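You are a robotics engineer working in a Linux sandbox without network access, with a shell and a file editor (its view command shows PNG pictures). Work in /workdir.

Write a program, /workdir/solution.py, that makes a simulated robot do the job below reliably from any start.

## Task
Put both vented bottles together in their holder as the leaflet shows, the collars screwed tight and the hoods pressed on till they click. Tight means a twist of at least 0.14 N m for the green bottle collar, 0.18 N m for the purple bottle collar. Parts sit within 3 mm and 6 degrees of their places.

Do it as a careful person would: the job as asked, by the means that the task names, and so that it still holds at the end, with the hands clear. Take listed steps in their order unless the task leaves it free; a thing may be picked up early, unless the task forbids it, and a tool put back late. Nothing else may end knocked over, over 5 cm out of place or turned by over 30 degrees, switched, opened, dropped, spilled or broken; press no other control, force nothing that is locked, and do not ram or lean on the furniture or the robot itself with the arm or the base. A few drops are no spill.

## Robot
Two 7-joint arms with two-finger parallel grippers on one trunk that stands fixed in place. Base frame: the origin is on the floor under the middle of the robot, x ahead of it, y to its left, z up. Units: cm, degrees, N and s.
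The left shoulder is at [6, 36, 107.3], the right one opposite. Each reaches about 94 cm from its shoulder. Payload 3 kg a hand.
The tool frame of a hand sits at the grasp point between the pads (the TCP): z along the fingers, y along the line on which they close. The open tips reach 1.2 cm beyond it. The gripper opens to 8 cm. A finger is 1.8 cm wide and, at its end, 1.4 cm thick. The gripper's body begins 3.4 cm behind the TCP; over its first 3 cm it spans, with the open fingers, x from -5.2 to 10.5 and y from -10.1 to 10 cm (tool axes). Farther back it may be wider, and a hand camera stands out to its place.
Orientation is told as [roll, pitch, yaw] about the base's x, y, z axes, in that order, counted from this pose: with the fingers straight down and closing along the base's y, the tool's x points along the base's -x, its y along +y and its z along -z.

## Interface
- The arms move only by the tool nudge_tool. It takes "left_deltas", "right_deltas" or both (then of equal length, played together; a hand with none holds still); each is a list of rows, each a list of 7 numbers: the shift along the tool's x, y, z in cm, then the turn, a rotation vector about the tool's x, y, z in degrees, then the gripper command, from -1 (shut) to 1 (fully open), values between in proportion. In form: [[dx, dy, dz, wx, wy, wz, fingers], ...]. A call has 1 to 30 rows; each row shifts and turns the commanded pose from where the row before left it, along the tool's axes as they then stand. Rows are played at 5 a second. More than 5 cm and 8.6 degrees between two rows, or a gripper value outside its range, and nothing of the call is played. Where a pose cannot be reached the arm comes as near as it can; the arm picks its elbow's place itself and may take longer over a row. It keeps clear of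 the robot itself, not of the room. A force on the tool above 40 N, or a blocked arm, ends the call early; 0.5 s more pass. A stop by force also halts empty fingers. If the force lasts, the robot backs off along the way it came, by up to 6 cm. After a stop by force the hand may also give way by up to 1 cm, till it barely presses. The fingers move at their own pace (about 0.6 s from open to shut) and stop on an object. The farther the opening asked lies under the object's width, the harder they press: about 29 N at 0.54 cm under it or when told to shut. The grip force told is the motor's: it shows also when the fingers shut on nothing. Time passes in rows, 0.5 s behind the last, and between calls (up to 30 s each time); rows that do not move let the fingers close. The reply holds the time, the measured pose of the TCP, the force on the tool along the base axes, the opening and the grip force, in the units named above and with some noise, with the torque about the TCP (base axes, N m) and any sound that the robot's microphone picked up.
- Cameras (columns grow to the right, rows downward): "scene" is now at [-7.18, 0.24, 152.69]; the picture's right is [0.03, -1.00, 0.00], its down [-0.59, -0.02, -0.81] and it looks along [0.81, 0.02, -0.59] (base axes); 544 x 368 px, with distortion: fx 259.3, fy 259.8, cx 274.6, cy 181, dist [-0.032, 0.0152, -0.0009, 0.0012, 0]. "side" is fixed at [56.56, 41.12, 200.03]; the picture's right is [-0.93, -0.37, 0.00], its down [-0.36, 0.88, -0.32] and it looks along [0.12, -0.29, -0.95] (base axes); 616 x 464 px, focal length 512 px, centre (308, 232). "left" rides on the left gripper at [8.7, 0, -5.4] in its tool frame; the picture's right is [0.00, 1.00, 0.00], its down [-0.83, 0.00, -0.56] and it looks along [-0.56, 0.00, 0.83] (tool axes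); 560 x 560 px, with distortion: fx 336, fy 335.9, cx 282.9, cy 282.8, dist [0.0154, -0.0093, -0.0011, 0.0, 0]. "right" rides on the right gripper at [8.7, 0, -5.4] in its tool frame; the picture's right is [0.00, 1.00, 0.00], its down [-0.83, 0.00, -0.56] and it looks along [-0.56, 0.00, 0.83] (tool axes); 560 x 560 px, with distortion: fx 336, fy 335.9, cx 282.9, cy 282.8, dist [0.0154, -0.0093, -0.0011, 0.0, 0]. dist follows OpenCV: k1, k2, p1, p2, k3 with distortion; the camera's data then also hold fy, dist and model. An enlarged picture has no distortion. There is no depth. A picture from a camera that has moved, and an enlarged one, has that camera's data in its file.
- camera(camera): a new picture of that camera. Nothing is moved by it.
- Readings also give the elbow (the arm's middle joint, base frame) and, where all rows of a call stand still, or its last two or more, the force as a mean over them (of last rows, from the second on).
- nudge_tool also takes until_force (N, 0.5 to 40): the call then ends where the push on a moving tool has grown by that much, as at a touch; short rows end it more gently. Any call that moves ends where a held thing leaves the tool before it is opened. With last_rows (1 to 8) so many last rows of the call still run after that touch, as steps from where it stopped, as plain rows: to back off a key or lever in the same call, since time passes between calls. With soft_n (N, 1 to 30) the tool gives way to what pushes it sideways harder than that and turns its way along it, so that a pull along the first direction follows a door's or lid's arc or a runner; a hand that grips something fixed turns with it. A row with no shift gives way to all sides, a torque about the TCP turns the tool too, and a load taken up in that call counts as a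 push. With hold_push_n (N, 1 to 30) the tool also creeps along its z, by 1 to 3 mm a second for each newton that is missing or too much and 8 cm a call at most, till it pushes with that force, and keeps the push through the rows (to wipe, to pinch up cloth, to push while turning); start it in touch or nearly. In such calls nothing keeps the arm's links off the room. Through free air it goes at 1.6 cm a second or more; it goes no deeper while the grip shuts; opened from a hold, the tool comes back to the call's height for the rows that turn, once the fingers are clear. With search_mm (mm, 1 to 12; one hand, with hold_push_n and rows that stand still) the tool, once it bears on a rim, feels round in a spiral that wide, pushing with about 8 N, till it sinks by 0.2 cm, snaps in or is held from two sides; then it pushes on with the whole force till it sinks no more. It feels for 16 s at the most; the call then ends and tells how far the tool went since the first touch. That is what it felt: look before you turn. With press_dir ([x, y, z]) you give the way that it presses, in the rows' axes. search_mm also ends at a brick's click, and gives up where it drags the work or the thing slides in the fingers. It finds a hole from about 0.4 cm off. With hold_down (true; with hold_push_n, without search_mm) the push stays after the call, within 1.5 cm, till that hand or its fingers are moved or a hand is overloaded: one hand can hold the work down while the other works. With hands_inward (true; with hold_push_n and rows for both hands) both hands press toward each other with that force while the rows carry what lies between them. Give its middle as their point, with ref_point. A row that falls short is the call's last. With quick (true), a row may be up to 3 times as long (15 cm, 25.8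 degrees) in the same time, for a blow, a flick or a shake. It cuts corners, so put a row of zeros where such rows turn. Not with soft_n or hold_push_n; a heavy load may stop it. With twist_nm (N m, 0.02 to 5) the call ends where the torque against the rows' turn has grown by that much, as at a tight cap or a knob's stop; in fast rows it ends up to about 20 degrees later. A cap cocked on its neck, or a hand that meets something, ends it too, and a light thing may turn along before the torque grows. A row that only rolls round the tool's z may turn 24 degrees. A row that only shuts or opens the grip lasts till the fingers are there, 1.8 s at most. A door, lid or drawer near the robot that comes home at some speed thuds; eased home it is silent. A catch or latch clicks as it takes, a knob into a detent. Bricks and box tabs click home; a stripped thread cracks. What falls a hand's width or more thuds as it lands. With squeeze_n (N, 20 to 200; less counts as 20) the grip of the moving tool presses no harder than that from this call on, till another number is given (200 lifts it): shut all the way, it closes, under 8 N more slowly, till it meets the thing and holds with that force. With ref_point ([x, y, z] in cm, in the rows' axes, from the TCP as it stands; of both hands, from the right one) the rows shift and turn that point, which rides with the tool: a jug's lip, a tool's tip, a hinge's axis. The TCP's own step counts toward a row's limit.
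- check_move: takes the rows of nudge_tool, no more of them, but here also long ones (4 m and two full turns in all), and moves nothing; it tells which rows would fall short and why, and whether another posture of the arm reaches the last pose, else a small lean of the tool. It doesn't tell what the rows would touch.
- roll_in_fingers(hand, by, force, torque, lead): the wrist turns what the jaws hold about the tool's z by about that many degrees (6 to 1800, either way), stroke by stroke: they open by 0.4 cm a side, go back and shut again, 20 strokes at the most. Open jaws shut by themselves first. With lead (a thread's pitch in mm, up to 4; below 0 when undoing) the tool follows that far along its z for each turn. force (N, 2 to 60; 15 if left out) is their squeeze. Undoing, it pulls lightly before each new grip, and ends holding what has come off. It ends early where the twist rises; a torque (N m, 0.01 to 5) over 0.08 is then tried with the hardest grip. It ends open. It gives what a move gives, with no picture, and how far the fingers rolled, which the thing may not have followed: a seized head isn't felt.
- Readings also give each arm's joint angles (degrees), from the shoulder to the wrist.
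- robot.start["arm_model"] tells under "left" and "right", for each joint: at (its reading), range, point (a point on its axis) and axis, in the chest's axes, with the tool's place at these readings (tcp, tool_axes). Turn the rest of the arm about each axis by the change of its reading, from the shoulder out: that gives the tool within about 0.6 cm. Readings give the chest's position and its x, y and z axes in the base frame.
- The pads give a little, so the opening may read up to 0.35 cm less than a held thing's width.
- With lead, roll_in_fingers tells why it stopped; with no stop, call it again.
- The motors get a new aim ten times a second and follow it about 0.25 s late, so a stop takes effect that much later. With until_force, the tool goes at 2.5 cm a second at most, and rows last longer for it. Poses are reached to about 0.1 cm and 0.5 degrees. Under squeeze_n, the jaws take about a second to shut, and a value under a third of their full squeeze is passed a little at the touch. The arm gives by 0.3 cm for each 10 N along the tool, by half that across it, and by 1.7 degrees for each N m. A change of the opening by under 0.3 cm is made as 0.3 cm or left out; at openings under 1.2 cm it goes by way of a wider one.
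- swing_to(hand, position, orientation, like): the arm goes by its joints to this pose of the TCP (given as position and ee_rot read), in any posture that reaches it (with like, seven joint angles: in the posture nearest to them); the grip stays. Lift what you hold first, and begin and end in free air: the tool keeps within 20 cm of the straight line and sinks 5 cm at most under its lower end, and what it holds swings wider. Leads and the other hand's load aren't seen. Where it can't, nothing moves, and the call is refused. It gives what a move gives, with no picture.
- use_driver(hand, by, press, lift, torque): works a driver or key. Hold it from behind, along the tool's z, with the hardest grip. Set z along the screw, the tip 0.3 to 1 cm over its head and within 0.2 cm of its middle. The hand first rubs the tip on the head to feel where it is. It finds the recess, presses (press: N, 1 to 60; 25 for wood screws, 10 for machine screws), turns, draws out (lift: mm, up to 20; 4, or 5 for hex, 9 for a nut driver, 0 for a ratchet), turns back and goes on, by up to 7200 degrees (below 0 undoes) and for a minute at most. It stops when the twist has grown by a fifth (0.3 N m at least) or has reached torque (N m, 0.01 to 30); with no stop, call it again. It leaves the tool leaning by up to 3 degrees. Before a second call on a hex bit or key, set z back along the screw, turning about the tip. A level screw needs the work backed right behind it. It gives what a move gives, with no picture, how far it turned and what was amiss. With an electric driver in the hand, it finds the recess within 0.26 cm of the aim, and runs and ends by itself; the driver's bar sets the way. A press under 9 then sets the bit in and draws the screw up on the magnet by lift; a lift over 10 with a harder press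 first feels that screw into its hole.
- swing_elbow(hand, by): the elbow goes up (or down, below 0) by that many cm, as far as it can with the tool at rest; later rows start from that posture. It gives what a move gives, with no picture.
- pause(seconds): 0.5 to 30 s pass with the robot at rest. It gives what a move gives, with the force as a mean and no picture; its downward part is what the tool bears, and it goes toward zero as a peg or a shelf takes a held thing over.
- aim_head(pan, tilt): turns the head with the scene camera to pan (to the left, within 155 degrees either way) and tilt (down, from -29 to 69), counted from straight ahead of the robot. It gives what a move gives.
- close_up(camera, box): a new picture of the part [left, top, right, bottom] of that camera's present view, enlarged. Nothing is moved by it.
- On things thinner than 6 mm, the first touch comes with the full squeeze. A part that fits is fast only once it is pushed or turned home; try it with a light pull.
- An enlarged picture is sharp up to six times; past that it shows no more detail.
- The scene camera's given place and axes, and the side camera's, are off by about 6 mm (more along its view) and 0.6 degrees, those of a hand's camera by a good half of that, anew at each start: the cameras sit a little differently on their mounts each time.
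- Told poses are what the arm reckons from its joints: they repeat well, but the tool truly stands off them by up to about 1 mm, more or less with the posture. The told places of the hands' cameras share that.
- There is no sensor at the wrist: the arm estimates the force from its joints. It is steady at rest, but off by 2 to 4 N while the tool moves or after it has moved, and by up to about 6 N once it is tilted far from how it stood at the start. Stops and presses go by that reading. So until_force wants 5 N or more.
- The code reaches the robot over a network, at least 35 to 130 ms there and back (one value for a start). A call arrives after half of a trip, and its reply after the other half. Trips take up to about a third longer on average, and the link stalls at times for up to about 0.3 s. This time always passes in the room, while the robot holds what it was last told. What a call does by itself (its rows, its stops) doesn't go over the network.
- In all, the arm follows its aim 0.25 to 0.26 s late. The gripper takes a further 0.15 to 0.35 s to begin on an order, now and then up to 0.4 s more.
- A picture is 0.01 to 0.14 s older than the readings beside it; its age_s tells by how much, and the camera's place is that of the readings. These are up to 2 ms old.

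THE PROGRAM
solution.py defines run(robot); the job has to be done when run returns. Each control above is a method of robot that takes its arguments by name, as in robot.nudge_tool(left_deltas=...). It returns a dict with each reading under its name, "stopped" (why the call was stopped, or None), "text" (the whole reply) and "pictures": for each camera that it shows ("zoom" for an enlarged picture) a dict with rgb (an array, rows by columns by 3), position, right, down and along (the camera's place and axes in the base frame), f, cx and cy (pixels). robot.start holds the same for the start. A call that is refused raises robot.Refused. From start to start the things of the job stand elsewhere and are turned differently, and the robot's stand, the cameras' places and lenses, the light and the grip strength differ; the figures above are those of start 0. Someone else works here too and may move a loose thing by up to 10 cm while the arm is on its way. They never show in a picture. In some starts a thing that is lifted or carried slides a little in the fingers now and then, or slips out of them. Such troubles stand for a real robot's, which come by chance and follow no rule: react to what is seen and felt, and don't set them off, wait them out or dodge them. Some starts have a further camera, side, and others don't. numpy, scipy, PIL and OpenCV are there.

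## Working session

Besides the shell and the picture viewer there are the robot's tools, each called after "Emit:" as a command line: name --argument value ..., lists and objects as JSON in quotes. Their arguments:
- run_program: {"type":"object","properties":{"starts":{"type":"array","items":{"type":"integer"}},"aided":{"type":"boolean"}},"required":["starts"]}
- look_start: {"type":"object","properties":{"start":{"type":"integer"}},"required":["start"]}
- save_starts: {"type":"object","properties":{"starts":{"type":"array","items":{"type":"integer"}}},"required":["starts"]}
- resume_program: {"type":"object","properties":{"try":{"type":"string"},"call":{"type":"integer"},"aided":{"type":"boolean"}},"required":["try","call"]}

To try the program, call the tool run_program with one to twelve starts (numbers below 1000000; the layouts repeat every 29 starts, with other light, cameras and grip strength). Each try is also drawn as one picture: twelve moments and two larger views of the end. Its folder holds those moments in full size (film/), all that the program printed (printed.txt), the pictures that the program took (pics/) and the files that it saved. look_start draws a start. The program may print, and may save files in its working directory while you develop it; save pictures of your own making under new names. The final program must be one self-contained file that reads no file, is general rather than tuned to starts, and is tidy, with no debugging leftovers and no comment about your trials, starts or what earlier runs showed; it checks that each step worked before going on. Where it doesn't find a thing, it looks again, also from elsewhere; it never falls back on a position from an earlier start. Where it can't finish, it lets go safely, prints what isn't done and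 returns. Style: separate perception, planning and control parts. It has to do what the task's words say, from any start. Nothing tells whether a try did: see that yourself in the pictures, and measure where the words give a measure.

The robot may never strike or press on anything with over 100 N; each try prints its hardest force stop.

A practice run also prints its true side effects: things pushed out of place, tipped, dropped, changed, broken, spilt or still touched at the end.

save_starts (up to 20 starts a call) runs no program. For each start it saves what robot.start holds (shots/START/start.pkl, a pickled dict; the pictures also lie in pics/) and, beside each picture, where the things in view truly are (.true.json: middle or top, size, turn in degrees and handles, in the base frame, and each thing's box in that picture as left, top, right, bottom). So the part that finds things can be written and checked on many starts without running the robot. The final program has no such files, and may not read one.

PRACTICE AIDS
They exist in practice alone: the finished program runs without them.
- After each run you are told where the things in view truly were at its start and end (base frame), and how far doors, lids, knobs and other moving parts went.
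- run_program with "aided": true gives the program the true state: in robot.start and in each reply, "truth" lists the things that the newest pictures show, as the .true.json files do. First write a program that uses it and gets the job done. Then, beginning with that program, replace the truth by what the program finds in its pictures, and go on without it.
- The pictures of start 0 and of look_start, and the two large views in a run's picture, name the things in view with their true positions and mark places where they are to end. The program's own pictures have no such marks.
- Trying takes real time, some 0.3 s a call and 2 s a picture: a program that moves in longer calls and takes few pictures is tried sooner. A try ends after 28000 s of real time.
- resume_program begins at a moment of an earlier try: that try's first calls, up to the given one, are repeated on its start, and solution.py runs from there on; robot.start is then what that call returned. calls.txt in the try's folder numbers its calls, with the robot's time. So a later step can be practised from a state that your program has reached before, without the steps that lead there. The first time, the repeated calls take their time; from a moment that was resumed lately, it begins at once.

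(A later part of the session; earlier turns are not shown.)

```bash
cd /workdir && wc -l src/*.py && cat src/a_head.py src/b_model.py
```

```text
   53 src/a_head.py
  274 src/b_model.py
  573 src/c_see.py
  269 src/d_plan.py
  489 src/e_act.py
 1658 total
"""Assembles two vented baby bottles in their twin holder.

Perception fits models of the parts to pictures from the hand cameras.
Planning picks hand attitudes that are in reach and clear of everything seen.
Control carries out the leaflet's steps and checks each before the next.
Units: cm, degrees, N; base frame unless said otherwise.
"""
import copy
from collections import namedtuple
from contextlib import contextmanager

import cv2
import numpy as np
from scipy import ndimage
from scipy.spatial.transform import Rotation

UP = np.array([0.0, 0.0, 1.0])


def unit(v):
    return v / (np.linalg.norm(v, axis=-1, keepdims=True) + 1e-12)


def turned(rotvec):
    """Rotation matrix of a rotation vector in radians."""
    return Rotation.from_rotvec(rotvec).as_matrix()


def yawed(degrees):
    return turned(np.radians(degrees) * UP)


def angle_between(a, b):
    return float(np.degrees(np.arccos(np.clip(unit(a) @ unit(b), -1, 1))))


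def bearing(v):
    return float(np.degrees(np.arctan2(v[1], v[0])))


def swing(a, b):
    """The least rotation that turns direction a into direction b."""
    return turned(unit(np.cross(a, b + [1e-7, 2e-7, 0])) * np.radians(angle_between(a, b)))


class Trouble(Exception):
    """Something did not go as planned."""


class Lost(Trouble):
    """A part has left the fingers."""


# ----------------------------------------------------------------------------
# What the parts and the hand look like
# ----------------------------------------------------------------------------

PIXEL_ORIGIN = 0.5
MOUNT_SLACK = (0.4, 0.4, 0.4, 0.008, 0.008, 0.008)
VIEW_SLACK = (0.04, 0.04, 0.04, 0.001, 0.001, 0.001)
STANDING = (1.0, 1.0, 0.02, 0.01, 0.01, 0.01)
FLAT = (1.0, 1.0, 0.02, 0.01, 0.01, 8.0)
RESTING = (1.0, 1.0, 0.2, 1.0, 1.0, 0.01)
IN_CUP = (1.0, 1.0, 0.15, 0.7, 0.7, 0.01)
IN_HAND = (0.05, 0.1, 0.6, 1.0, 3.0, 0.01)
SET_ON = (0.3, 0.3, 0.5, 3.0, 3.0, 0.01)
SURE = 0.6
GOOD = 0.4
FAINT = 0.3
WORK_AREA = ((52.0, 90.0), (-58.0, 58.0))

# Hue, its half width, and the saturations at which likeness rises and falls.
PAINTS = {
    "tan": (34, 7, (0.22, 0.36, 1.0, 1.1)),
    "blue": (213, 8, (0.36, 0.48, 1.0, 1.1)),
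    "slate": (208, 10, (0.11, 0.18, 0.34, 0.44)),
    "green": (119, 14, (0.27, 0.40, 1.0, 1.1)),
    "purple": (260, 12, (0.30, 0.42, 1.0, 1.1)),
    "green band": (122, 16, (0.10, 0.28, 1.0, 1.1)),
    "purple band": (258, 14, (0.12, 0.28, 1.0, 1.1)),
    "pale green": (118, 18, (0.07, 0.15, 0.34, 0.48)),
    "pale purple": (260, 14, (0.09, 0.17, 0.36, 0.48)),
}


def block(x, y, z):
    """The eight corners of a box given by three ranges."""
    return np.array([[a, b, c] for a in x for b in y for c in z], float)


PAD = np.array([0.0, 0.0, 0.3])

# One finger in tool axes, y counted from its pad, with a margin all round.
FINGER_BLOCKS = [block((-1.0, 1.0), (-0.08, 1.55), (-0.7, 1.3)),
                 np.vstack([block((-1.05, 1.05), (0.3, 1.9), (-0.7, -0.3)),
                            block((-1.3, 1.3), (0.9, 3.5), (-3.6, -2.6))])]


class Piece:
    """A solid of revolution: a closed line of (radius, height) points round an upright axis."""

    CELL = 0.02

    def __init__(self, profile, at=(0.0, 0.0)):
        self.profile = np.array(profile, float)
        self.at = np.array([*at, 0.0])
        self.radius, self.height = self.profile.max(0)
        self.low = self.profile[:, 1].min()
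        self.levels = np.linspace(0, self.height, 60)
        line = np.linspace(self.profile[:-1], self.profile[1:], 20).reshape(-1, 2)
        self.girths = [line[line[:, 1] > level - 0.7, 0].max() for level in self.levels]
        cells = (self.profile + [0, 0.2]) / self.CELL
        self.solid = np.zeros((int(cells[:, 1].max()) + 12, int(cells[:, 0].max()) + 12), np.uint8)
        cv2.fillPoly(self.solid, [np.round(cells * 8).astype(np.int32)], 1, shift=3)
        self.solid = cv2.erode(self.solid, np.ones((5, 5), np.uint8), borderType=cv2.BORDER_REPLICATE)

    def holds(self, points):
        """Which points, in the part's axes, lie inside the material."""
        q = points - self.at
        column = np.minimum(np.hypot(q[..., 0], q[..., 1]) / self.CELL + 0.5, self.solid.shape[1] - 1)
        row = np.clip((q[..., 2] + 0.2) / self.CELL + 0.5, 0, self.solid.shape[0] - 1)
        return self.solid[row.astype(int), column.astype(int)] > 0

    def hides(self, points, eye):
        """Which points the eye can't see for this piece."""
        way = unit(eye - points)
        to_middle = self.at + UP * (self.low + self.height) / 2 - points
        reach = np.hypot(self.radius, (self.height - self.low) / 2)
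        nearest = np.sum(to_middle * way, -1)
        chord = reach ** 2 - np.sum(to_middle ** 2, -1) + nearest ** 2
        half = np.sqrt(np.maximum(chord, 0))
        first = np.maximum(nearest - half, 0.05)
        last = np.minimum(nearest + half, np.linalg.norm(eye - points, axis=-1))
        tried = last > first
        steps = first[tried, None] + (last - first)[tried, None] * np.linspace(0, 1, 72)
        hidden = np.zeros(len(points), bool)
        hidden[tried] = self.holds(points[tried, None] + steps[..., None] * way[tried, None]).any(1)
        return hidden

    def edges(self, eye, spacing):
        """Points on rings and side lines: place, tangent, rank (2 contour, 1 crease, 0 neither), profile index."""
        found = []
        to_eye = eye - self.at
        facing, distance = np.arctan2(to_eye[1], to_eye[0]), np.hypot(*to_eye[:2])
        count = len(self.profile)
        for i, (r, z) in enumerate(self.profile):
            if r < 0.1:
                continue
            before, after = self.profile[i] - self.profile[i - 1], self.profile[(i + 1) % count] - self.profile[i]
            a = facing + np.linspace(0, 2 * np.pi, max(10, int(2 * np.pi * r / spacing)), endpoint=False)
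            ring = np.stack([r * np.cos(a), r * np.sin(a), np.full_like(a, z)], -1)
            along = np.stack([-np.sin(a), np.cos(a), 0 * a], -1)
            sight = np.stack([distance * np.cos(a - facing) - r, np.full_like(a, to_eye[2] - z)], -1)
            contour = (sight @ (before[::-1] * [1, -1])) * (sight @ (after[::-1] * [1, -1])) < 0
            found.append((ring, along, np.where(contour, 2, angle_between(before, after) > 42), np.full(len(a), i + 0.0)))
            if abs(after[1]) < 0.3:
                continue
            slope = after[0] / after[1]
            cosine = (r + slope * (to_eye[2] - z)) / max(distance, 1e-6)
            if abs(cosine) < 1:
                n = max(2, int(np.linalg.norm(after) / spacing))
                share = (np.arange(n) + 0.5) / n
                for a in facing + np.arccos(cosine) * np.array([1, -1]):
                    spread = np.array([[np.cos(a), np.sin(a), 0], [0, 0, 1]])
                    found.append(((self.profile[i] + share[:, None] * after) @ spread,
                                  np.tile(unit(after @ spread), (n, 1)), np.full(n, 2), i + share))
        points, along, rank, index = (np.concatenate(column) for column in zip(*found))
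        return points + self.at, along, rank, index

    def hulls(self):
        """Sets of points whose convex hulls make up the piece."""
        a = np.linspace(0, 2 * np.pi, 48, endpoint=False)
        r, z = self.profile[:, :1], self.profile[:, 1:]
        rings = np.stack([r * np.cos(a), r * np.sin(a), z + 0 * a], -1) + self.at
        return np.concatenate([rings, np.roll(rings, 1, 0)], 1)


class Plate:
    """A flat rectangle with round corners."""

    def __init__(self, length, width, corner, height, inset=0.0):
        self.core = np.array([length / 2 - corner, width / 2 - corner])
        self.corner, self.height, self.inset, self.radius = corner, height, inset, width / 2

    def border(self, spacing):
        """Points round the foot of the plate and the outward directions there."""
        points, outward = [], []
        for quarter, signs in enumerate([(1, 1), (-1, 1), (-1, -1), (1, -1)]):
            a = (quarter + np.linspace(0, 1, 2 + int(1.6 * self.corner / spacing))) * np.pi / 2
            arc = np.stack([np.cos(a), np.sin(a)], -1)
            length = 2 * self.core[quarter % 2]
            run = np.arange(spacing, length, spacing)[:, None] * [-arc[-1, 1], arc[-1, 0]]
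            bend = self.core * signs + self.corner * arc
            points += [bend, bend[-1] + run]
            outward += [arc, np.tile(arc[-1], (len(run), 1))]
        return (np.pad(np.vstack(v), ((0, 0), (0, 1))) for v in (points, outward))

    def beyond(self, points):
        """How far points lie outside the border, seen from above; inside is negative."""
        q = np.abs(points[..., :2]) - self.core
        return np.linalg.norm(np.maximum(q, 0), axis=-1) + np.minimum(q.max(-1), 0) - self.corner

    def hides(self, points, eye):
        return np.zeros(len(points), bool)

    def edges(self, eye, spacing):
        points, outward = self.border(2 * spacing)
        far = np.sum((eye - points) * outward, -1) < 0
        points = np.where(far[:, None], points + self.height * UP, points - self.inset * outward)
        return points, np.cross(UP, outward), np.zeros(len(far), int), -1.0 - far

    def hulls(self):
        points, outward = self.border(1.0)
        return np.vstack([points - self.inset * outward, points + self.height * UP])[None]


class Shape:
    """A kind of thing: its pieces and paint.

    mark is the height and radius of the painted bulk. band names the two profile
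    points between which alone a clear bottle is painted.
    """

    def __init__(self, pieces, paint, mark, band=None):
        self.pieces, self.paint, self.mark, self.band = pieces, paint, mark, band
        self.radius = max(p.radius for p in pieces)
        self.height = max(p.height for p in pieces)


def bottle_shape(neck, height, colour):
    body = neck + 0.6
    profile = [(0, 0), (body - 0.2, 0), (body, 0.2), (body + 0.03, height - 3.83), (body + 0.04, height - 3.13),
               (neck, height - 1.9), (neck, height), (0, height)]
    return Shape([Piece(profile)], colour + " band", (height - 4.0, body), band=(3, 4))


def vent_shape(neck, length, tube):
    """The vent, with its tube or, where that is hidden, without."""
    knob = neck - 1.05
    stem = [(0, 0), (0.38, 0), (0.38, length - 2.4)] if tube else [(0, length - 2.4)]
    head = [(neck - 0.72, length - 2.4), (neck - 0.38, length - 1.9), (neck - 0.38, length - 1.5), (neck, length - 1.5),
            (neck, length - 1.3), (knob, length - 1.3), (knob, length - 0.25), (knob - 0.2, length), (0, length)]
    return Shape([Piece(stem + head)], "blue", (length - 1.3, neck))


def teat_shape(neck):
    profile = [(0, 0), (neck, 0), (neck, 0.25), (neck - 0.55, 0.25), (neck - 0.55, 1.5), (neck - 0.85, 2.0),
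               (0.6, 2.5), (0.52, 3.0), (0.62, 3.5), (0.5, 3.9), (0, 4.1)]
    return Shape([Piece(profile)], "tan", (1.2, neck))


def collar_shape(neck, colour):
    profile = [(neck + 0.15, 0), (neck + 0.5, 0), (neck + 0.5, 1.6), (neck + 0.15, 1.6), (neck + 0.15, 2.1),
               (neck + 0.05, 2.2), (neck - 0.46, 2.2), (neck - 0.46, 1.6), (neck + 0.1, 1.55)]
    return Shape([Piece(profile)], colour, (1.2, neck + 0.5))


def hood_shape(neck, colour):
    profile = [(0, 0), (neck + 0.48, 0), (neck + 0.48, 2.17), (neck - 0.21, 4.16), (neck - 0.61, 4.46), (0, 4.46)]
    return Shape([Piece(profile)], "pale " + colour, (2.2, neck + 0.5))


def holder_shape():
    cups = [Piece([(bore, CUP_FLOOR + 0.05), (bore + 0.58, CUP_FLOOR + 0.05), (bore + 0.58, 3.59), (bore + 0.19, 3.64),
                   (bore, 3.2)], at=(along, 0)) for bore, along in ((2.9, -CUP_APART / 2), (2.4, CUP_APART / 2))]
    return Shape([Plate(18.95, 8.32, 2.6, 0.75, 0.05), *cups], "tan", (1.8, 6.0))


def rack_shape(post_at, post_height):
    post = Piece([(0, RACK_FLOOR), (0.82, RACK_FLOOR), (0.82, post_height), (0, post_height)], at=post_at)
    return Shape([Plate(24.95, 17.0, 1.5, 1.15, 0.2), post], "slate", (0.5, 9.0))


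class Part:
    """One part of a kit and how it is handled.

    hold is the height of the grip above the part's foot and width the part's width there.
    seat is the height of its foot above the bottle's when set on, and clear how far it
    has to rise from there to be free. body is where it was last seen.
    """

    def __init__(self, kit, kind, shape, hold, width, seat, clear, held_shape=None):
        self.kit, self.kind, self.shape, self.held_shape = kit, kind, shape, held_shape or shape
        self.hold, self.width, self.seat, self.clear = hold, width, seat, clear
        self.name = f"{kit.colour} {kind}"
        self.body = None
        self.placed = self.fast = False


class Kit:
    """The parts of one bottle, in the leaflet's order, and their rack."""

    def __init__(self, colour, neck, height, tight, cup, post_at):
        self.colour, self.tight, self.cup = colour, tight, np.array([cup, 0, CUP_FLOOR])
        length = height - 1.9
        self.bottle = Part(self, "bottle", bottle_shape(neck, height, colour), height - 0.7, 2 * neck, 0.0, 2.9)
        self.vent = Part(self, "vent", vent_shape(neck, length, False), length + 0.1, 2 * neck - 2.1, 3.4,
                         height - 3.4, vent_shape(neck, length, True))
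        self.teat = Part(self, "teat", teat_shape(neck), 1.65, 2 * neck - 1.1, height + 0.2, 1.3)
        self.collar = Part(self, "collar", collar_shape(neck, colour), 1.8, 2 * neck + 1.0, height - 0.7, 4.8)
        self.hood = Part(self, "hood", hood_shape(neck, colour), 1.8, 2 * neck + 0.96, height + 0.5, 3.6)
        self.parts = [self.bottle, self.vent, self.teat, self.collar, self.hood]
        self.rack_shape = rack_shape(post_at, height - 3.4)
        self.rack = None
        self.tried = []

    def turning_point(self):
        """Where the pads hold the collar to turn it, with the palm just clear of the teat."""
        return self.bottle.body.at(self.bottle.shape.height + 0.85)


def make_kits():
    """The short bottle comes first at each step, since the tall one would stand in the hand's way."""
    return [Kit("purple", 1.7, 10.5, 0.18, cup=CUP_APART / 2, post_at=(8.5, 4.5)),
            Kit("green", 2.2, 13.5, 0.14, cup=-CUP_APART / 2, post_at=(-8.5, 4.5))]


COUNTER = 91.0
RACK_FLOOR = 0.4
VENT_ON_POST = 1.3
CUP_FLOOR = 0.8
CUP_APART = 10.35
SCREWED_DOWN = 0.5
SQUASH = {"bottle": 0.97, "vent": 0.975, "collar": 1.0, "hood": 1.0}
HOLDER = holder_shape()
```

```bash
cd /workdir && cat src/c_see.py
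```

```text
# ----------------------------------------------------------------------------
# Perception
# ----------------------------------------------------------------------------

class Mount:
    """What is known of one camera: how it truly sits (shift and turn in its own axes) and its white."""

    def __init__(self, picture):
        self.offset = np.zeros(6)
        tones = np.asarray(picture["rgb"], float)[::4, ::4].reshape(-1, 3)
        level = tones.mean(1)
        tones = tones[(level > np.percentile(level, 55)) & (tones.max(1) < 253)]
        tints = tones / tones.mean(1, keepdims=True)
        self.white = np.median(tints, 0)
        for width in (0.08, 0.04, 0.03):
            weights = np.exp(-0.5 * np.sum((tints - self.white) ** 2, 1) / width ** 2) + 1e-9
            self.white = weights @ tints / weights.sum()


class View:
    """One picture and the place of its camera."""

    def __init__(self, picture, mount, hand=None):
        self.rgb = np.asarray(picture["rgb"])
        self.mount = mount
        self.wobble = np.zeros(6)
        self.told_place = np.array(picture["position"], float)
        axes = np.array([picture[k] for k in ("right", "down", "along")], float).T
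        self.told_axes = Rotation.from_matrix(axes).as_matrix()
        self.focal = np.array([picture["f"], picture.get("fy", picture["f"])], float)
        self.centre = np.array([picture["cx"], picture["cy"]], float) - PIXEL_ORIGIN
        self.dist = np.array(picture.get("dist", np.zeros(5)), float)
        self.size = np.array(self.rgb.shape[1::-1])
        self.hand = hand
        self.tone = cv2.GaussianBlur(self.rgb.astype(np.float32), (0, 0), 0.7)
        self.paints = {}
        self.update()
        self.blind = self._finger_mask()

    def update(self):
        offset = self.mount.offset + self.wobble
        self.place = self.told_place + self.told_axes @ offset[:3]
        self.axes = self.told_axes @ turned(offset[3:])

    def project(self, points):
        local = (points - self.place) @ self.axes
        xy = np.clip(local[..., :2] / np.maximum(local[..., 2:], 0.5), -1.4, 1.4)
        x, y = xy[..., 0], xy[..., 1]
        k1, k2, p1, p2, k3 = self.dist
        rr = x * x + y * y
        gain = 1 + rr * (k1 + rr * (k2 + rr * k3))
        bent = np.stack([x * gain + 2 * p1 * x * y + p2 * (rr + 2 * x * x),
                         y * gain + p1 * (rr + 2 * y * y) + 2 * p2 * x * y], -1)
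        return bent * self.focal + self.centre

    def scale(self, point):
        """Pixels per cm at this point."""
        return self.focal[0] / max((point - self.place) @ self.axes[:, 2], 2.0)

    def shows(self, pixels, margin=3):
        """Which pixels lie in the picture and beside the fingers."""
        inside = np.all((pixels > margin) & (pixels < self.size - 1 - margin), -1)
        at = np.clip(pixels, 0, self.size - 1).astype(int)
        return inside & (self.blind[at[..., 1], at[..., 0]] == 0)

    def _finger_mask(self):
        mask = np.zeros(self.rgb.shape[:2], np.uint8)
        if self.hand is not None:
            pose, opening = self.hand
            for side in (1, -1):
                for block in FINGER_BLOCKS:
                    corners = (block + [0, opening / 2, 0]) * [1, side, 1]
                    pixels = self.project(pose.world(corners))
                    cv2.fillConvexPoly(mask, cv2.convexHull(pixels.astype(np.int32)), 1)
        return mask


def sample(image, pixels):
    """Bilinear values of an image at an array of pixels."""
    flat = pixels.reshape(-1, 2).astype(np.float32)
    count = len(flat)
    flat = np.vstack([flat, np.zeros((1024 - count % 1024, 2), np.float32)]).reshape(-1, 1024, 2)
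    values = cv2.remap(image, flat, None, cv2.INTER_LINEAR, borderMode=cv2.BORDER_REPLICATE)
    return values.reshape(-1, *image.shape[2:])[:count].reshape(pixels.shape[:-1] + image.shape[2:])


def ramp(value, zero, one):
    return np.clip((value - zero) / (one - zero), 0, 1)


def paint_map(view, paint):
    """How much each pixel looks like this paint, from 0 to 1."""
    if not view.paints:
        view.paints["hsv"] = cv2.split(cv2.cvtColor(view.tone / view.mount.white.astype(np.float32), cv2.COLOR_RGB2HSV))
    if paint not in view.paints:
        hue, saturation, value = view.paints["hsv"]
        middle, width, (a, b, c, d) = PAINTS[paint]
        likeness = ramp(np.abs(hue - middle), 2 * width, width) * ramp(saturation, a, b) * ramp(saturation, d, c)
        view.paints[paint] = (likeness * ramp(value, 12, 25)).astype(np.float32)
    return view.paints[paint]


class Body:
    """A thing of a known shape: where the middle of its foot is and how it is turned."""

    def __init__(self, shape, place, axes=None):
        self.shape = shape
        self.place = np.array(place, float)
        self.axes = np.eye(3) if axes is None else np.array(axes, float)

    @property
    def axis(self):
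        return unit(self.axes[:, 2])

    @property
    def tilt(self):
        return angle_between(self.axis, UP)

    @property
    def middle(self):
        """The middle of the painted bulk, which pictures pin down best."""
        return self.at(self.shape.mark[0])

    def at(self, height):
        """The point on the axis at this height above the foot."""
        return self.place + height * self.axis

    def local(self, points):
        return (points - self.place) @ np.linalg.inv(self.axes).T

    def world(self, points):
        return self.place + points @ self.axes.T

    def carried(self, source, target):
        """This body after the motion that takes the pose source to the pose target."""
        turn = Rotation.from_matrix(target.axes @ source.axes.T).as_matrix()
        return Body(self.shape, target.place + turn @ (self.place - source.place), turn @ self.axes)

    def swung(self, turn, pivot):
        return Body(self.shape, pivot + turn @ (self.place - pivot), turn @ self.axes)

    def reshaped(self, shape, across=UP, share=1.0):
        """A round body of this shape in the same place, squashed along across to this share of its width."""
        squash = np.eye(3) - (1 - share) * np.outer(across, across)
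        return Body(shape, self.place, squash @ swing(UP, self.axis))

    def hides(self, points, eye):
        points, eye = self.local(points), self.local(eye)
        return np.any([piece.hides(points, eye) for piece in self.shape.pieces], 0)


class Outline:
    """The edges of a body that a view should show.

    points are in the body's axes and normals in the picture's. Where border is
    set, the body's paint ends at the edge and the normal points away from it.
    """

    def __init__(self, body, view, others=(), spacing=5.0):
        self.body, self.view = body, view
        shape, eye = body.shape, body.local(view.place)
        self.scale = scale = view.scale(body.middle)
        self.blur = max(1.0, scale / 25)
        columns = zip(*(piece.edges(eye, min(spacing / scale, 0.45)) for piece in shape.pieces))
        points, along, rank, index = (np.concatenate(column) for column in columns)
        world = body.world(points)
        pixels = view.project(world)
        seen = view.shows(pixels)
        seen[seen] = ~body.hides(world[seen], view.place)
        self.share_in_view = view.shows(pixels).mean()
        own = max(seen.sum(), 1)
        for other in others:
            seen[seen] = ~other.hides(world[seen], view.place)
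        self.share_in_view *= seen.sum() / own
        points, along, rank, index, world, pixels = (v[seen] for v in (points, along, rank, index, world, pixels))
        tangents = unit(view.project(world + 0.02 * along @ body.axes.T) - pixels)
        normals = tangents[:, ::-1] * [1, -1]
        outward = np.zeros(len(points))
        if len(points):
            cover = self._silhouette()
            outward = sample(cover, pixels - 1.5 * normals) - sample(cover, pixels + 1.5 * normals)
        border = np.abs(outward) > 0.6
        keep = border | (rank > 0)
        trust = np.ones(len(points))
        if shape.band:
            low, high = shape.band
            facing = np.sum((eye - points)[:, :2] * points[:, :2], -1) > 0
            rising = np.sign(np.sum((view.project(world + 0.1 * body.axis) - pixels) * normals, -1))
            ends = (index > low) & (index < high)
            outward = np.where(ends, outward, facing * rising * ((index == high) * 1.0 - (index == low)))
            border = outward != 0
            keep |= border
            trust = np.where(border, 1 + 2 * ends, np.where(index % 1 == 0, 0.15, 0.04))
        apart = pixels[:, None] - pixels
        across, lengthwise = (np.abs(np.sum(apart * v[:, None], -1)) for v in (normals, tangents))
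        crowded = (across < 3 * self.blur) & (lengthwise < 0.6 * spacing) & (np.abs(index[:, None] - index) >= 1)
        keep &= border | ~(crowded & keep & (rank + border >= rank[:, None])).any(1)
        normals *= np.where(outward < 0, -1, 1)[:, None]
        self.points, self.normals, self.border, self.trust = points[keep], normals[keep], border[keep], trust[keep]
        self.found = np.zeros((len(self.points), 2))
        self.weights = np.zeros(len(self.points))

    def _silhouette(self):
        cover = np.zeros(self.view.rgb.shape[:2], np.uint8)
        for piece in self.body.shape.pieces:
            for pixels in np.round(self.view.project(self.body.world(piece.hulls())) * 16).astype(np.int32):
                cv2.fillConvexPoly(cover, cv2.convexHull(pixels), 1, shift=4)
        return cover.astype(np.float32)

    def pixels(self):
        return self.view.project(self.body.world(self.points))

    def misses(self):
        """How far, in pixels, the edges found lie from the model's."""
        return np.sum((self.found - self.pixels()) * self.normals, -1)

    def find_edges(self, reach):
        """Looks along each normal for the best step in colour within reach (pixels)."""
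        if not len(self.points):
            return
        step = 0.5
        offsets = np.arange(-np.ceil(reach) - 2, np.ceil(reach) + 2.1, step)
        pixels, normals = self.pixels(), self.normals
        rays = pixels[:, None] + offsets[:, None] * normals[:, None]
        sideways = (normals[:, ::-1] * [1, -1])[:, None]
        tone = sum(sample(self.view.tone, rays + k * sideways) for k in (-1.5, 0, 1.5)) / 3
        change = np.linalg.norm(tone[:, 3:] - tone[:, :-3], axis=-1) / (tone.mean((1, 2))[:, None] + 40)
        offsets = (offsets[3:] + offsets[:-3]) / 2
        peak = np.zeros(change.shape, bool)
        peak[:, 1:-1] = (change[:, 1:-1] >= change[:, :-2]) & (change[:, 1:-1] > change[:, 2:])
        merit = peak * np.sqrt(change) * np.exp(-0.5 * (offsets / reach) ** 2) * (np.abs(offsets) <= reach + 0.5)
        if self.border.any() and reach > 2:
            paint = sample(paint_map(self.view, self.body.shape.paint), rays)
            paint = ndimage.shift(paint, (0, 3), order=0, mode="nearest") - ndimage.shift(paint, (0, -3), order=0, mode="nearest")
            merit *= np.where(self.border[:, None], 0.3 + np.maximum(paint[:, 1:-2], 0), 1)
        best = np.clip(merit.argmax(1), 1, len(offsets) - 2)
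        rows = np.arange(len(best))
        a, b, c = (change[rows, best + k] for k in (-1, 0, 1))
        shift = np.clip(0.5 * (a - c) / np.minimum(a - 2 * b + c, -1e-6), -1, 1)
        self.found = pixels + (offsets[best] + step * shift)[:, None] * normals
        self.weights = (merit.max(1) > 0) * np.clip((b - 0.02) / 0.1, 0, 1)

    def across(self, image, chosen, shifts):
        """For each shift of the body, the image just inside and just outside a sample of the chosen edges."""
        chosen = np.flatnonzero(chosen)
        chosen = chosen[::1 + len(chosen) // 70]
        pixels = self.view.project(self.body.world(self.points[chosen]) + shifts[:, None])
        aside = self.normals[chosen] * max(1.5, 0.13 * self.scale)
        return sample(image, pixels - aside), sample(image, pixels + aside), self.view.shows(pixels)

    def contrast(self, shifts):
        """For each shift of the body, the paint inside less the paint outside its border."""
        inner, outer, shown = self.across(paint_map(self.view, self.body.shape.paint), self.border, shifts)
        return np.mean((inner - outer) * shown, 1)

    def sharpness(self, shifts):
        """For each shift of the body, the share of its edges that lie on a step in colour."""
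        inner, outer, shown = self.across(self.view.tone, self.trust > 0.1, shifts)
        steps = np.linalg.norm(inner - outer, axis=-1) / ((inner + outer).mean(-1) / 2 + 40)
        return np.mean(np.minimum(steps / 0.3, 1) * shown, 1)

    def rates(self, pivot):
        """Change of each miss with a shift and a turn of the body, and of the camera in its own axes."""
        world = self.body.world(self.points)
        pixels = self.view.project(world)
        pull = np.stack([np.sum((self.view.project(world + 1e-3 * e) - pixels) * self.normals, -1)
                         for e in np.eye(3)], -1) * 1e3
        of_body = np.hstack([pull, np.cross(world - pivot, pull)])
        of_camera = -np.hstack([pull @ self.view.axes, np.cross(world - self.view.place, pull) @ self.view.axes])
        return of_body, of_camera


class Fit:
    """Moves bodies till their edges lie on those in the views.

    A slack tells how far a body is expected to shift (cm) and turn (degrees) along the
    base's axes and about its middle or, if it is held, along and about those of the pose grip.
    With calibrate, the camera's mount and a common height are fitted too.
    """

    def __init__(self, bodies, views, slacks, others=(), grip=None, calibrate=False):
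        self.bodies, self.views, self.others, self.grip, self.calibrate = bodies, views, others, grip, calibrate
        self.frame = np.eye(3) if grip is None else grip.axes
        spread = [np.concatenate([slack[:3], np.radians(slack[3:])]) for slack in slacks]
        if calibrate:
            spread += [VIEW_SLACK] * len(views) + [MOUNT_SLACK, [1.5]]
        self.stiffness = 1 / np.concatenate(spread) ** 2
        self.moved = np.zeros(len(self.stiffness))
        self.outlines = []
        if calibrate:
            self.moved[-7:-1] = views[0].mount.offset

    def run(self, reaches=(4, 2.5, 1.5, 1.5)):
        for reach in reaches:
            outlines = [Outline(body, view, [b for b in (*self.bodies, *self.others) if b is not body])
                        for body in self.bodies for view in self.views]
            self.outlines = [outline for outline in outlines if len(outline.points) >= 6]
            for _ in range(2):
                for outline in self.outlines:
                    outline.find_edges(reach * outline.blur)
                self.step(0.35 * reach)
                self.step(0.35 * reach)
        return self

    def pivot(self, body):
        return body.middle if self.grip is None else self.grip.place

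    def step(self, tolerance):
        """One Gauss-Newton step; edges that miss by much more than tolerance (pixels) count little."""
        normal, side = np.diag(self.stiffness), -self.stiffness * self.moved
        for outline in self.outlines:
            misses = outline.misses()
            weights = outline.weights / (1 + (misses / outline.blur / tolerance) ** 2) ** 2
            weights *= outline.trust * min(1, 60 / outline.trust.sum()) / (0.4 * outline.blur) ** 2
            of_body, of_camera = outline.rates(self.pivot(outline.body))
            rates = np.zeros((len(misses), len(self.moved)))
            first = 6 * self.bodies.index(outline.body)
            rates[:, first:first + 6] = np.hstack([of_body[:, :3] @ self.frame, of_body[:, 3:] @ self.frame])
            if self.calibrate:
                first = 6 * (len(self.bodies) + self.views.index(outline.view))
                rates[:, first:first + 6] = rates[:, -7:-1] = of_camera
                rates[:, -1] = of_body[:, 2]
            normal += rates.T @ (rates * weights[:, None])
            side += rates.T @ (weights * misses)
        change = np.linalg.solve(normal, side)
        self.moved += change
        for body, own in zip(self.bodies, change[:6 * len(self.bodies)].reshape(-1, 6)):
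            swung = body.swung(turned(self.frame @ own[3:]), self.pivot(body))
            body.place, body.axes = swung.place + self.frame @ own[:3] + self.calibrate * change[-1] * UP, swung.axes
        if self.calibrate:
            self.views[0].mount.offset = self.moved[-7:-1].copy()
            for view, wobble in zip(self.views, self.moved[6 * len(self.bodies):-7].reshape(-1, 6)):
                view.wobble = wobble.copy()
                view.update()

    def quality(self, body):
        """From 0 to 1: how well edges and paint bear the body out, in the views that show it."""
        marks, weights = [], []
        for outline in self.outlines:
            if outline.body is body and outline.border.sum() >= 8:
                near = np.exp(-0.5 * (outline.misses() / outline.blur / 0.8) ** 2) * np.sqrt(outline.weights)
                paint = outline.contrast(np.zeros((1, 3)))[0]
                support = (np.average(near, weights=np.sqrt(outline.trust)) + near[outline.border].mean()) / 2
                marks.append(support * np.sqrt(max(paint, 0)))
                weights.append(outline.share_in_view)
        return float(np.dot(marks, weights) / max(sum(weights), 0.4))


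def first_of(option):
    return option[0]


def second(pair):
    return pair[1]


def grid(*ranges, step):
    """All shifts within these half widths along x, y and z."""
    axes = [np.arange(-round(r / step), round(r / step) + 1) * step for r in ranges]
    return np.stack(np.meshgrid(*axes, indexing="ij"), -1).reshape(-1, 3)


def best_shift(body, views, shifts, others=()):
    """The body moved by that one of the shifts at which its paint and edges stand out most, and by how much."""
    outlines = [outline for outline in (Outline(body, view, others) for view in views) if outline.border.sum() >= 6]
    if not outlines:
        return body, 0.0
    shares = np.array([outline.share_in_view for outline in outlines])
    shares /= max(shares.sum(), 0.5)
    paint = shares @ [outline.contrast(shifts) for outline in outlines]
    chosen = np.argsort(-paint)[:150]
    shifts, paint = shifts[chosen], np.maximum(paint[chosen], 0)
    score = np.sqrt(paint) * (shares @ [outline.sharpness(shifts) for outline in outlines])
    best = np.argmax(score - 0.015 * np.linalg.norm(shifts, axis=1))
    return Body(body.shape, body.place + shifts[best], body.axes), score[best]


def paint_spots(paint, views, height, radius, count=4):
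    """Places at this height where a patch of about this radius and paint shows, the clearest first."""
    cell = 0.4
    x, y = np.meshgrid(np.arange(*WORK_AREA[0], cell), np.arange(*WORK_AREA[1], cell), indexing="ij")
    points = np.stack([x, y, np.full_like(x, height)], -1)
    total, seen = np.zeros(x.shape), np.zeros(x.shape)
    for view in views:
        pixels = view.project(points)
        shown = view.shows(pixels)
        total, seen = total + sample(paint_map(view, paint), pixels) * shown, seen + shown
    mean = total / np.maximum(seen, 1)
    patch = ndimage.gaussian_filter(mean, 0.6 * radius / cell) - ndimage.gaussian_filter(mean, 1.5 * radius / cell)
    peaks = (patch == ndimage.maximum_filter(patch, int(2 * radius / cell))) & (patch > 0.02)
    return points[peaks][np.argsort(-patch[peaks])[:count]]


def fitted(guess, views, slack, others=(), grip=None):
    """A copy of a guess fitted by its edges, and its quality."""
    body = copy.copy(guess)
    return body, Fit([body], views, [slack], others, grip).run().quality(body)


def best_fit(guesses, views, shifts, slack, others=(), grip=None, keep=2):
    """Slides each guess to its paint, fits the best few by their edges; returns the winner and its quality."""
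    slid = sorted((best_shift(guess, views, shifts, others) for guess in guesses), key=second, reverse=True)
    fits = [fitted(body, views, slack, others, grip) for body, score in slid[:keep] if score > 0.12]
    return max(fits, key=second, default=(None, 0.0))


def refit(body, view, shifts, slack, others=(), grip=None, rivals=()):
    """Fits a body where it is expected and, unless that is sure, among the shifts and rivals too."""
    best = fitted(body, [view], slack, others, grip)
    if best[1] < SURE:
        found = best_fit([body, *rivals], [view], shifts, slack, others, grip, keep=4)
        if found[1] > best[1] + 0.02:
            return found
    return best


def calibrate(bodies, views, others=()):
    """Fits the views' camera mount and the bodies together; returns how far they rose in common."""
    fit = Fit(bodies, views, [FLAT if body.shape is HOLDER else STANDING for body in bodies], others, calibrate=True)
    for body in bodies:
        around = [b for b in (*bodies, *others) if b is not body]
        for view in views:
            alone, quality = best_fit([body], [view], grid(2.4, 2.4, 0, step=0.2), STANDING, around)
            if quality > GOOD:
                outline = Outline(alone, view, around)
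                outline.find_edges(1.5)
                outline.body = body
                fit.outlines.append(outline)
    for tolerance in (30, 10, 4, 2):
        fit.step(tolerance)
    return fit.run((2.5, 1.5, 1.5))


class World:
    """Where everything was last seen, and the ways to see it again."""

    def __init__(self):
        self.counter = COUNTER
        self.kits = make_kits()
        self.parts = [part for kit in self.kits for part in kit.parts]
        self.holder = None

    def bodies(self, *left_out):
        known = [self.holder] + [kit.rack for kit in self.kits] + [part.body for part in self.parts]
        return [body for body in known if body is not None and body not in left_out]

    def stack(self, kit):
        """The bodies that have been put together in a kit's cup."""
        return [part.body for part in kit.parts if part.placed]

    def top(self, *left_out):
        """The height of the tallest thing."""
        return max([self.counter + 14] + [body.at(body.shape.height)[2] for body in self.bodies(*left_out)])

    def floor(self, place):
        """The height of the surface under a place."""
        racks = [kit.rack for kit in self.kits if kit.rack is not None]
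        return self.counter + RACK_FLOOR * any(rack.shape.pieces[0].beyond(rack.local(place)) < 0 for rack in racks)

    def seat(self, part):
        """The part's body as it should stand when set in its place."""
        if part.kind == "bottle":
            return Body(part.shape, self.holder.world(part.kit.cup))
        bottle = part.kit.bottle.body
        return Body(part.shape, bottle.at(part.seat), bottle.axes)

    def find_standing(self, part, views):
        """Looks for a loose upright part everywhere in the views."""
        best = (None, 0.0)
        rise = VENT_ON_POST if part.kind == "vent" else RACK_FLOOR
        shape, others = part.shape, self.bodies(part.body)
        for spot in paint_spots(shape.paint, views, self.counter + rise + shape.mark[0], shape.mark[1]):
            on_rack = part.kind == "vent" or part.kit.rack is None
            guess = Body(shape, [*spot[:2], self.counter + rise if on_rack else self.floor(spot)])
            body, quality = best_fit([guess], views, grid(3.5, 3.5, 0, step=0.25), STANDING, others)
            if quality > best[1] and body.place[0] < WORK_AREA[0][1]:
                best = (body, quality)
        return best

    def find_holder(self, views):
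        """Looks for the holder everywhere in the views; what stands in it moves along."""
        stacks = [body for kit in self.kits for body in self.stack(kit)]
        others = self.bodies(self.holder, *stacks)
        best = (None, 0.0)
        for spot in paint_spots(HOLDER.paint, views, self.counter + HOLDER.mark[0], HOLDER.mark[1], count=2):
            clearest = sorted(views, key=lambda view: -view.shows(view.project(spot + grid(8, 8, 0, step=4))).mean())[:2]
            guesses = [Body(HOLDER, [*spot[:2], self.counter], yawed(a)) for a in range(0, 180, 10)]
            body, _ = best_fit(guesses, clearest, grid(4, 4, 0, step=0.4), FLAT, others, keep=1)
            for end in (0, 180) if body else ():
                guesses = [Body(HOLDER, body.place, yawed(end + a) @ body.axes) for a in range(-8, 9, 2)]
                best = max(best, best_fit(guesses, clearest, grid(1.0, 1.0, 0, step=0.2), FLAT, others), key=second)
        if best[1] > FAINT:
            self.move_holder(best[0])
        return best[1] > FAINT

    def move_holder(self, holder):
        for part in self.parts:
            if part.placed:
                part.body = part.body.carried(self.holder, holder)
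        self.holder = holder

    def find_rack(self, kit, views):
        """Finds a kit's rack by turning it about the post on which the vent stands."""
        post = np.array([*kit.vent.body.place[:2], self.counter])
        at = kit.rack_shape.pieces[1].at
        guesses = [Body(kit.rack_shape, post - yawed(a) @ at, yawed(a)) for a in range(0, 360, 5)]
        rack, quality = best_fit(guesses, views[:3], grid(0.8, 0.8, 0, step=0.4), FLAT, self.bodies(kit.rack))
        if quality > FAINT:
            kit.rack = rack

    def see_again(self, part, view, reach=1.5, slack=RESTING):
        """Refits a resting part near where it was; tells whether it is there."""
        body, quality = refit(part.body, view, grid(reach, reach, 0, step=0.15), slack, self.bodies(part.body))
        if quality > GOOD:
            part.body = body
        return quality > GOOD

    def see_held(self, part, view):
        """Refits a part in the fingers, where it may have slid or swung; tells whether it is there."""
        tool, opening = view.hand
        across, axis = tool.axes[:, 1], part.body.axis
        grip = Body(None, tool.world(PAD), np.column_stack([unit(np.cross(across, axis)), across, axis]))
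        expected = part.body.reshaped(part.held_shape, across, SQUASH.get(part.kind, opening / part.width))
        rivals = [expected.swung(turned(np.radians(a) * across), grip.place) for a in (-32, -24, -16, -8, 8, 16, 24, 32)]
        shifts = grid(0.3, 0, 2.0, step=0.1) @ grip.axes.T
        body, quality = refit(expected, view, shifts, IN_HAND, grip=grip, rivals=rivals)
        if quality > GOOD:
            part.body = body.reshaped(part.held_shape)
        return quality > GOOD

    def see_holder(self, view):
        """Refits the holder near where it was; tells whether it is there."""
        rivals = [self.holder.swung(yawed(a), self.holder.place) for a in (-6, -4, -2, 2, 4, 6)]
        holder, quality = refit(self.holder, view, grid(1.2, 1.2, 0, step=0.2), FLAT, self.bodies(self.holder), rivals=rivals)
        if quality > FAINT:
            self.move_holder(holder)
        return quality > FAINT

    def see_stack(self, kit, view):
        """Refits a bottle in its cup together with the parts on it; tells whether it is there."""
        old = kit.bottle.body
        bottle, quality = refit(old, view, grid(1.2, 1.2, 0, step=0.15), IN_CUP, self.bodies(old))
        if quality <= FAINT:
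            return False
        for part in kit.parts:
            if part.placed:
                part.body = part.body.carried(old, bottle)
        return True

    def see_collar(self, collar, view):
        """Refits a collar on its bottle and moves the whole stack sideways with it; tells whether it is there."""
        body, quality = refit(collar.body, view, grid(0.8, 0.8, 0.4, step=0.1), SET_ON, self.bodies(collar.body))
        if quality > FAINT:
            shift = (body.middle - collar.body.middle) * [1, 1, 0]
            for part in collar.kit.parts:
                if part.placed:
                    part.body = Body(part.shape, part.body.place + shift, part.body.axes)
        return quality > FAINT

    def see_seated(self, part, view):
        """Refits a part that was set in its place; returns how far aside, too high and tilted it is."""
        if part.kind == "bottle":
            self.see_holder(view)
        else:
            self.see_stack(part.kit, view)
        seat, others = self.seat(part), self.bodies(part.body)
        body, quality = refit(seat, view, grid(0.3, 0.3, 1.0, step=0.1), SET_ON, others, rivals=[part.body])
        if quality <= FAINT:
            return np.inf, np.inf, np.inf
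        part.body = body
        off = (body.middle - seat.middle) @ seat.axes
        return np.hypot(*off[:2]), off[2], angle_between(body.axis, seat.axis)
```

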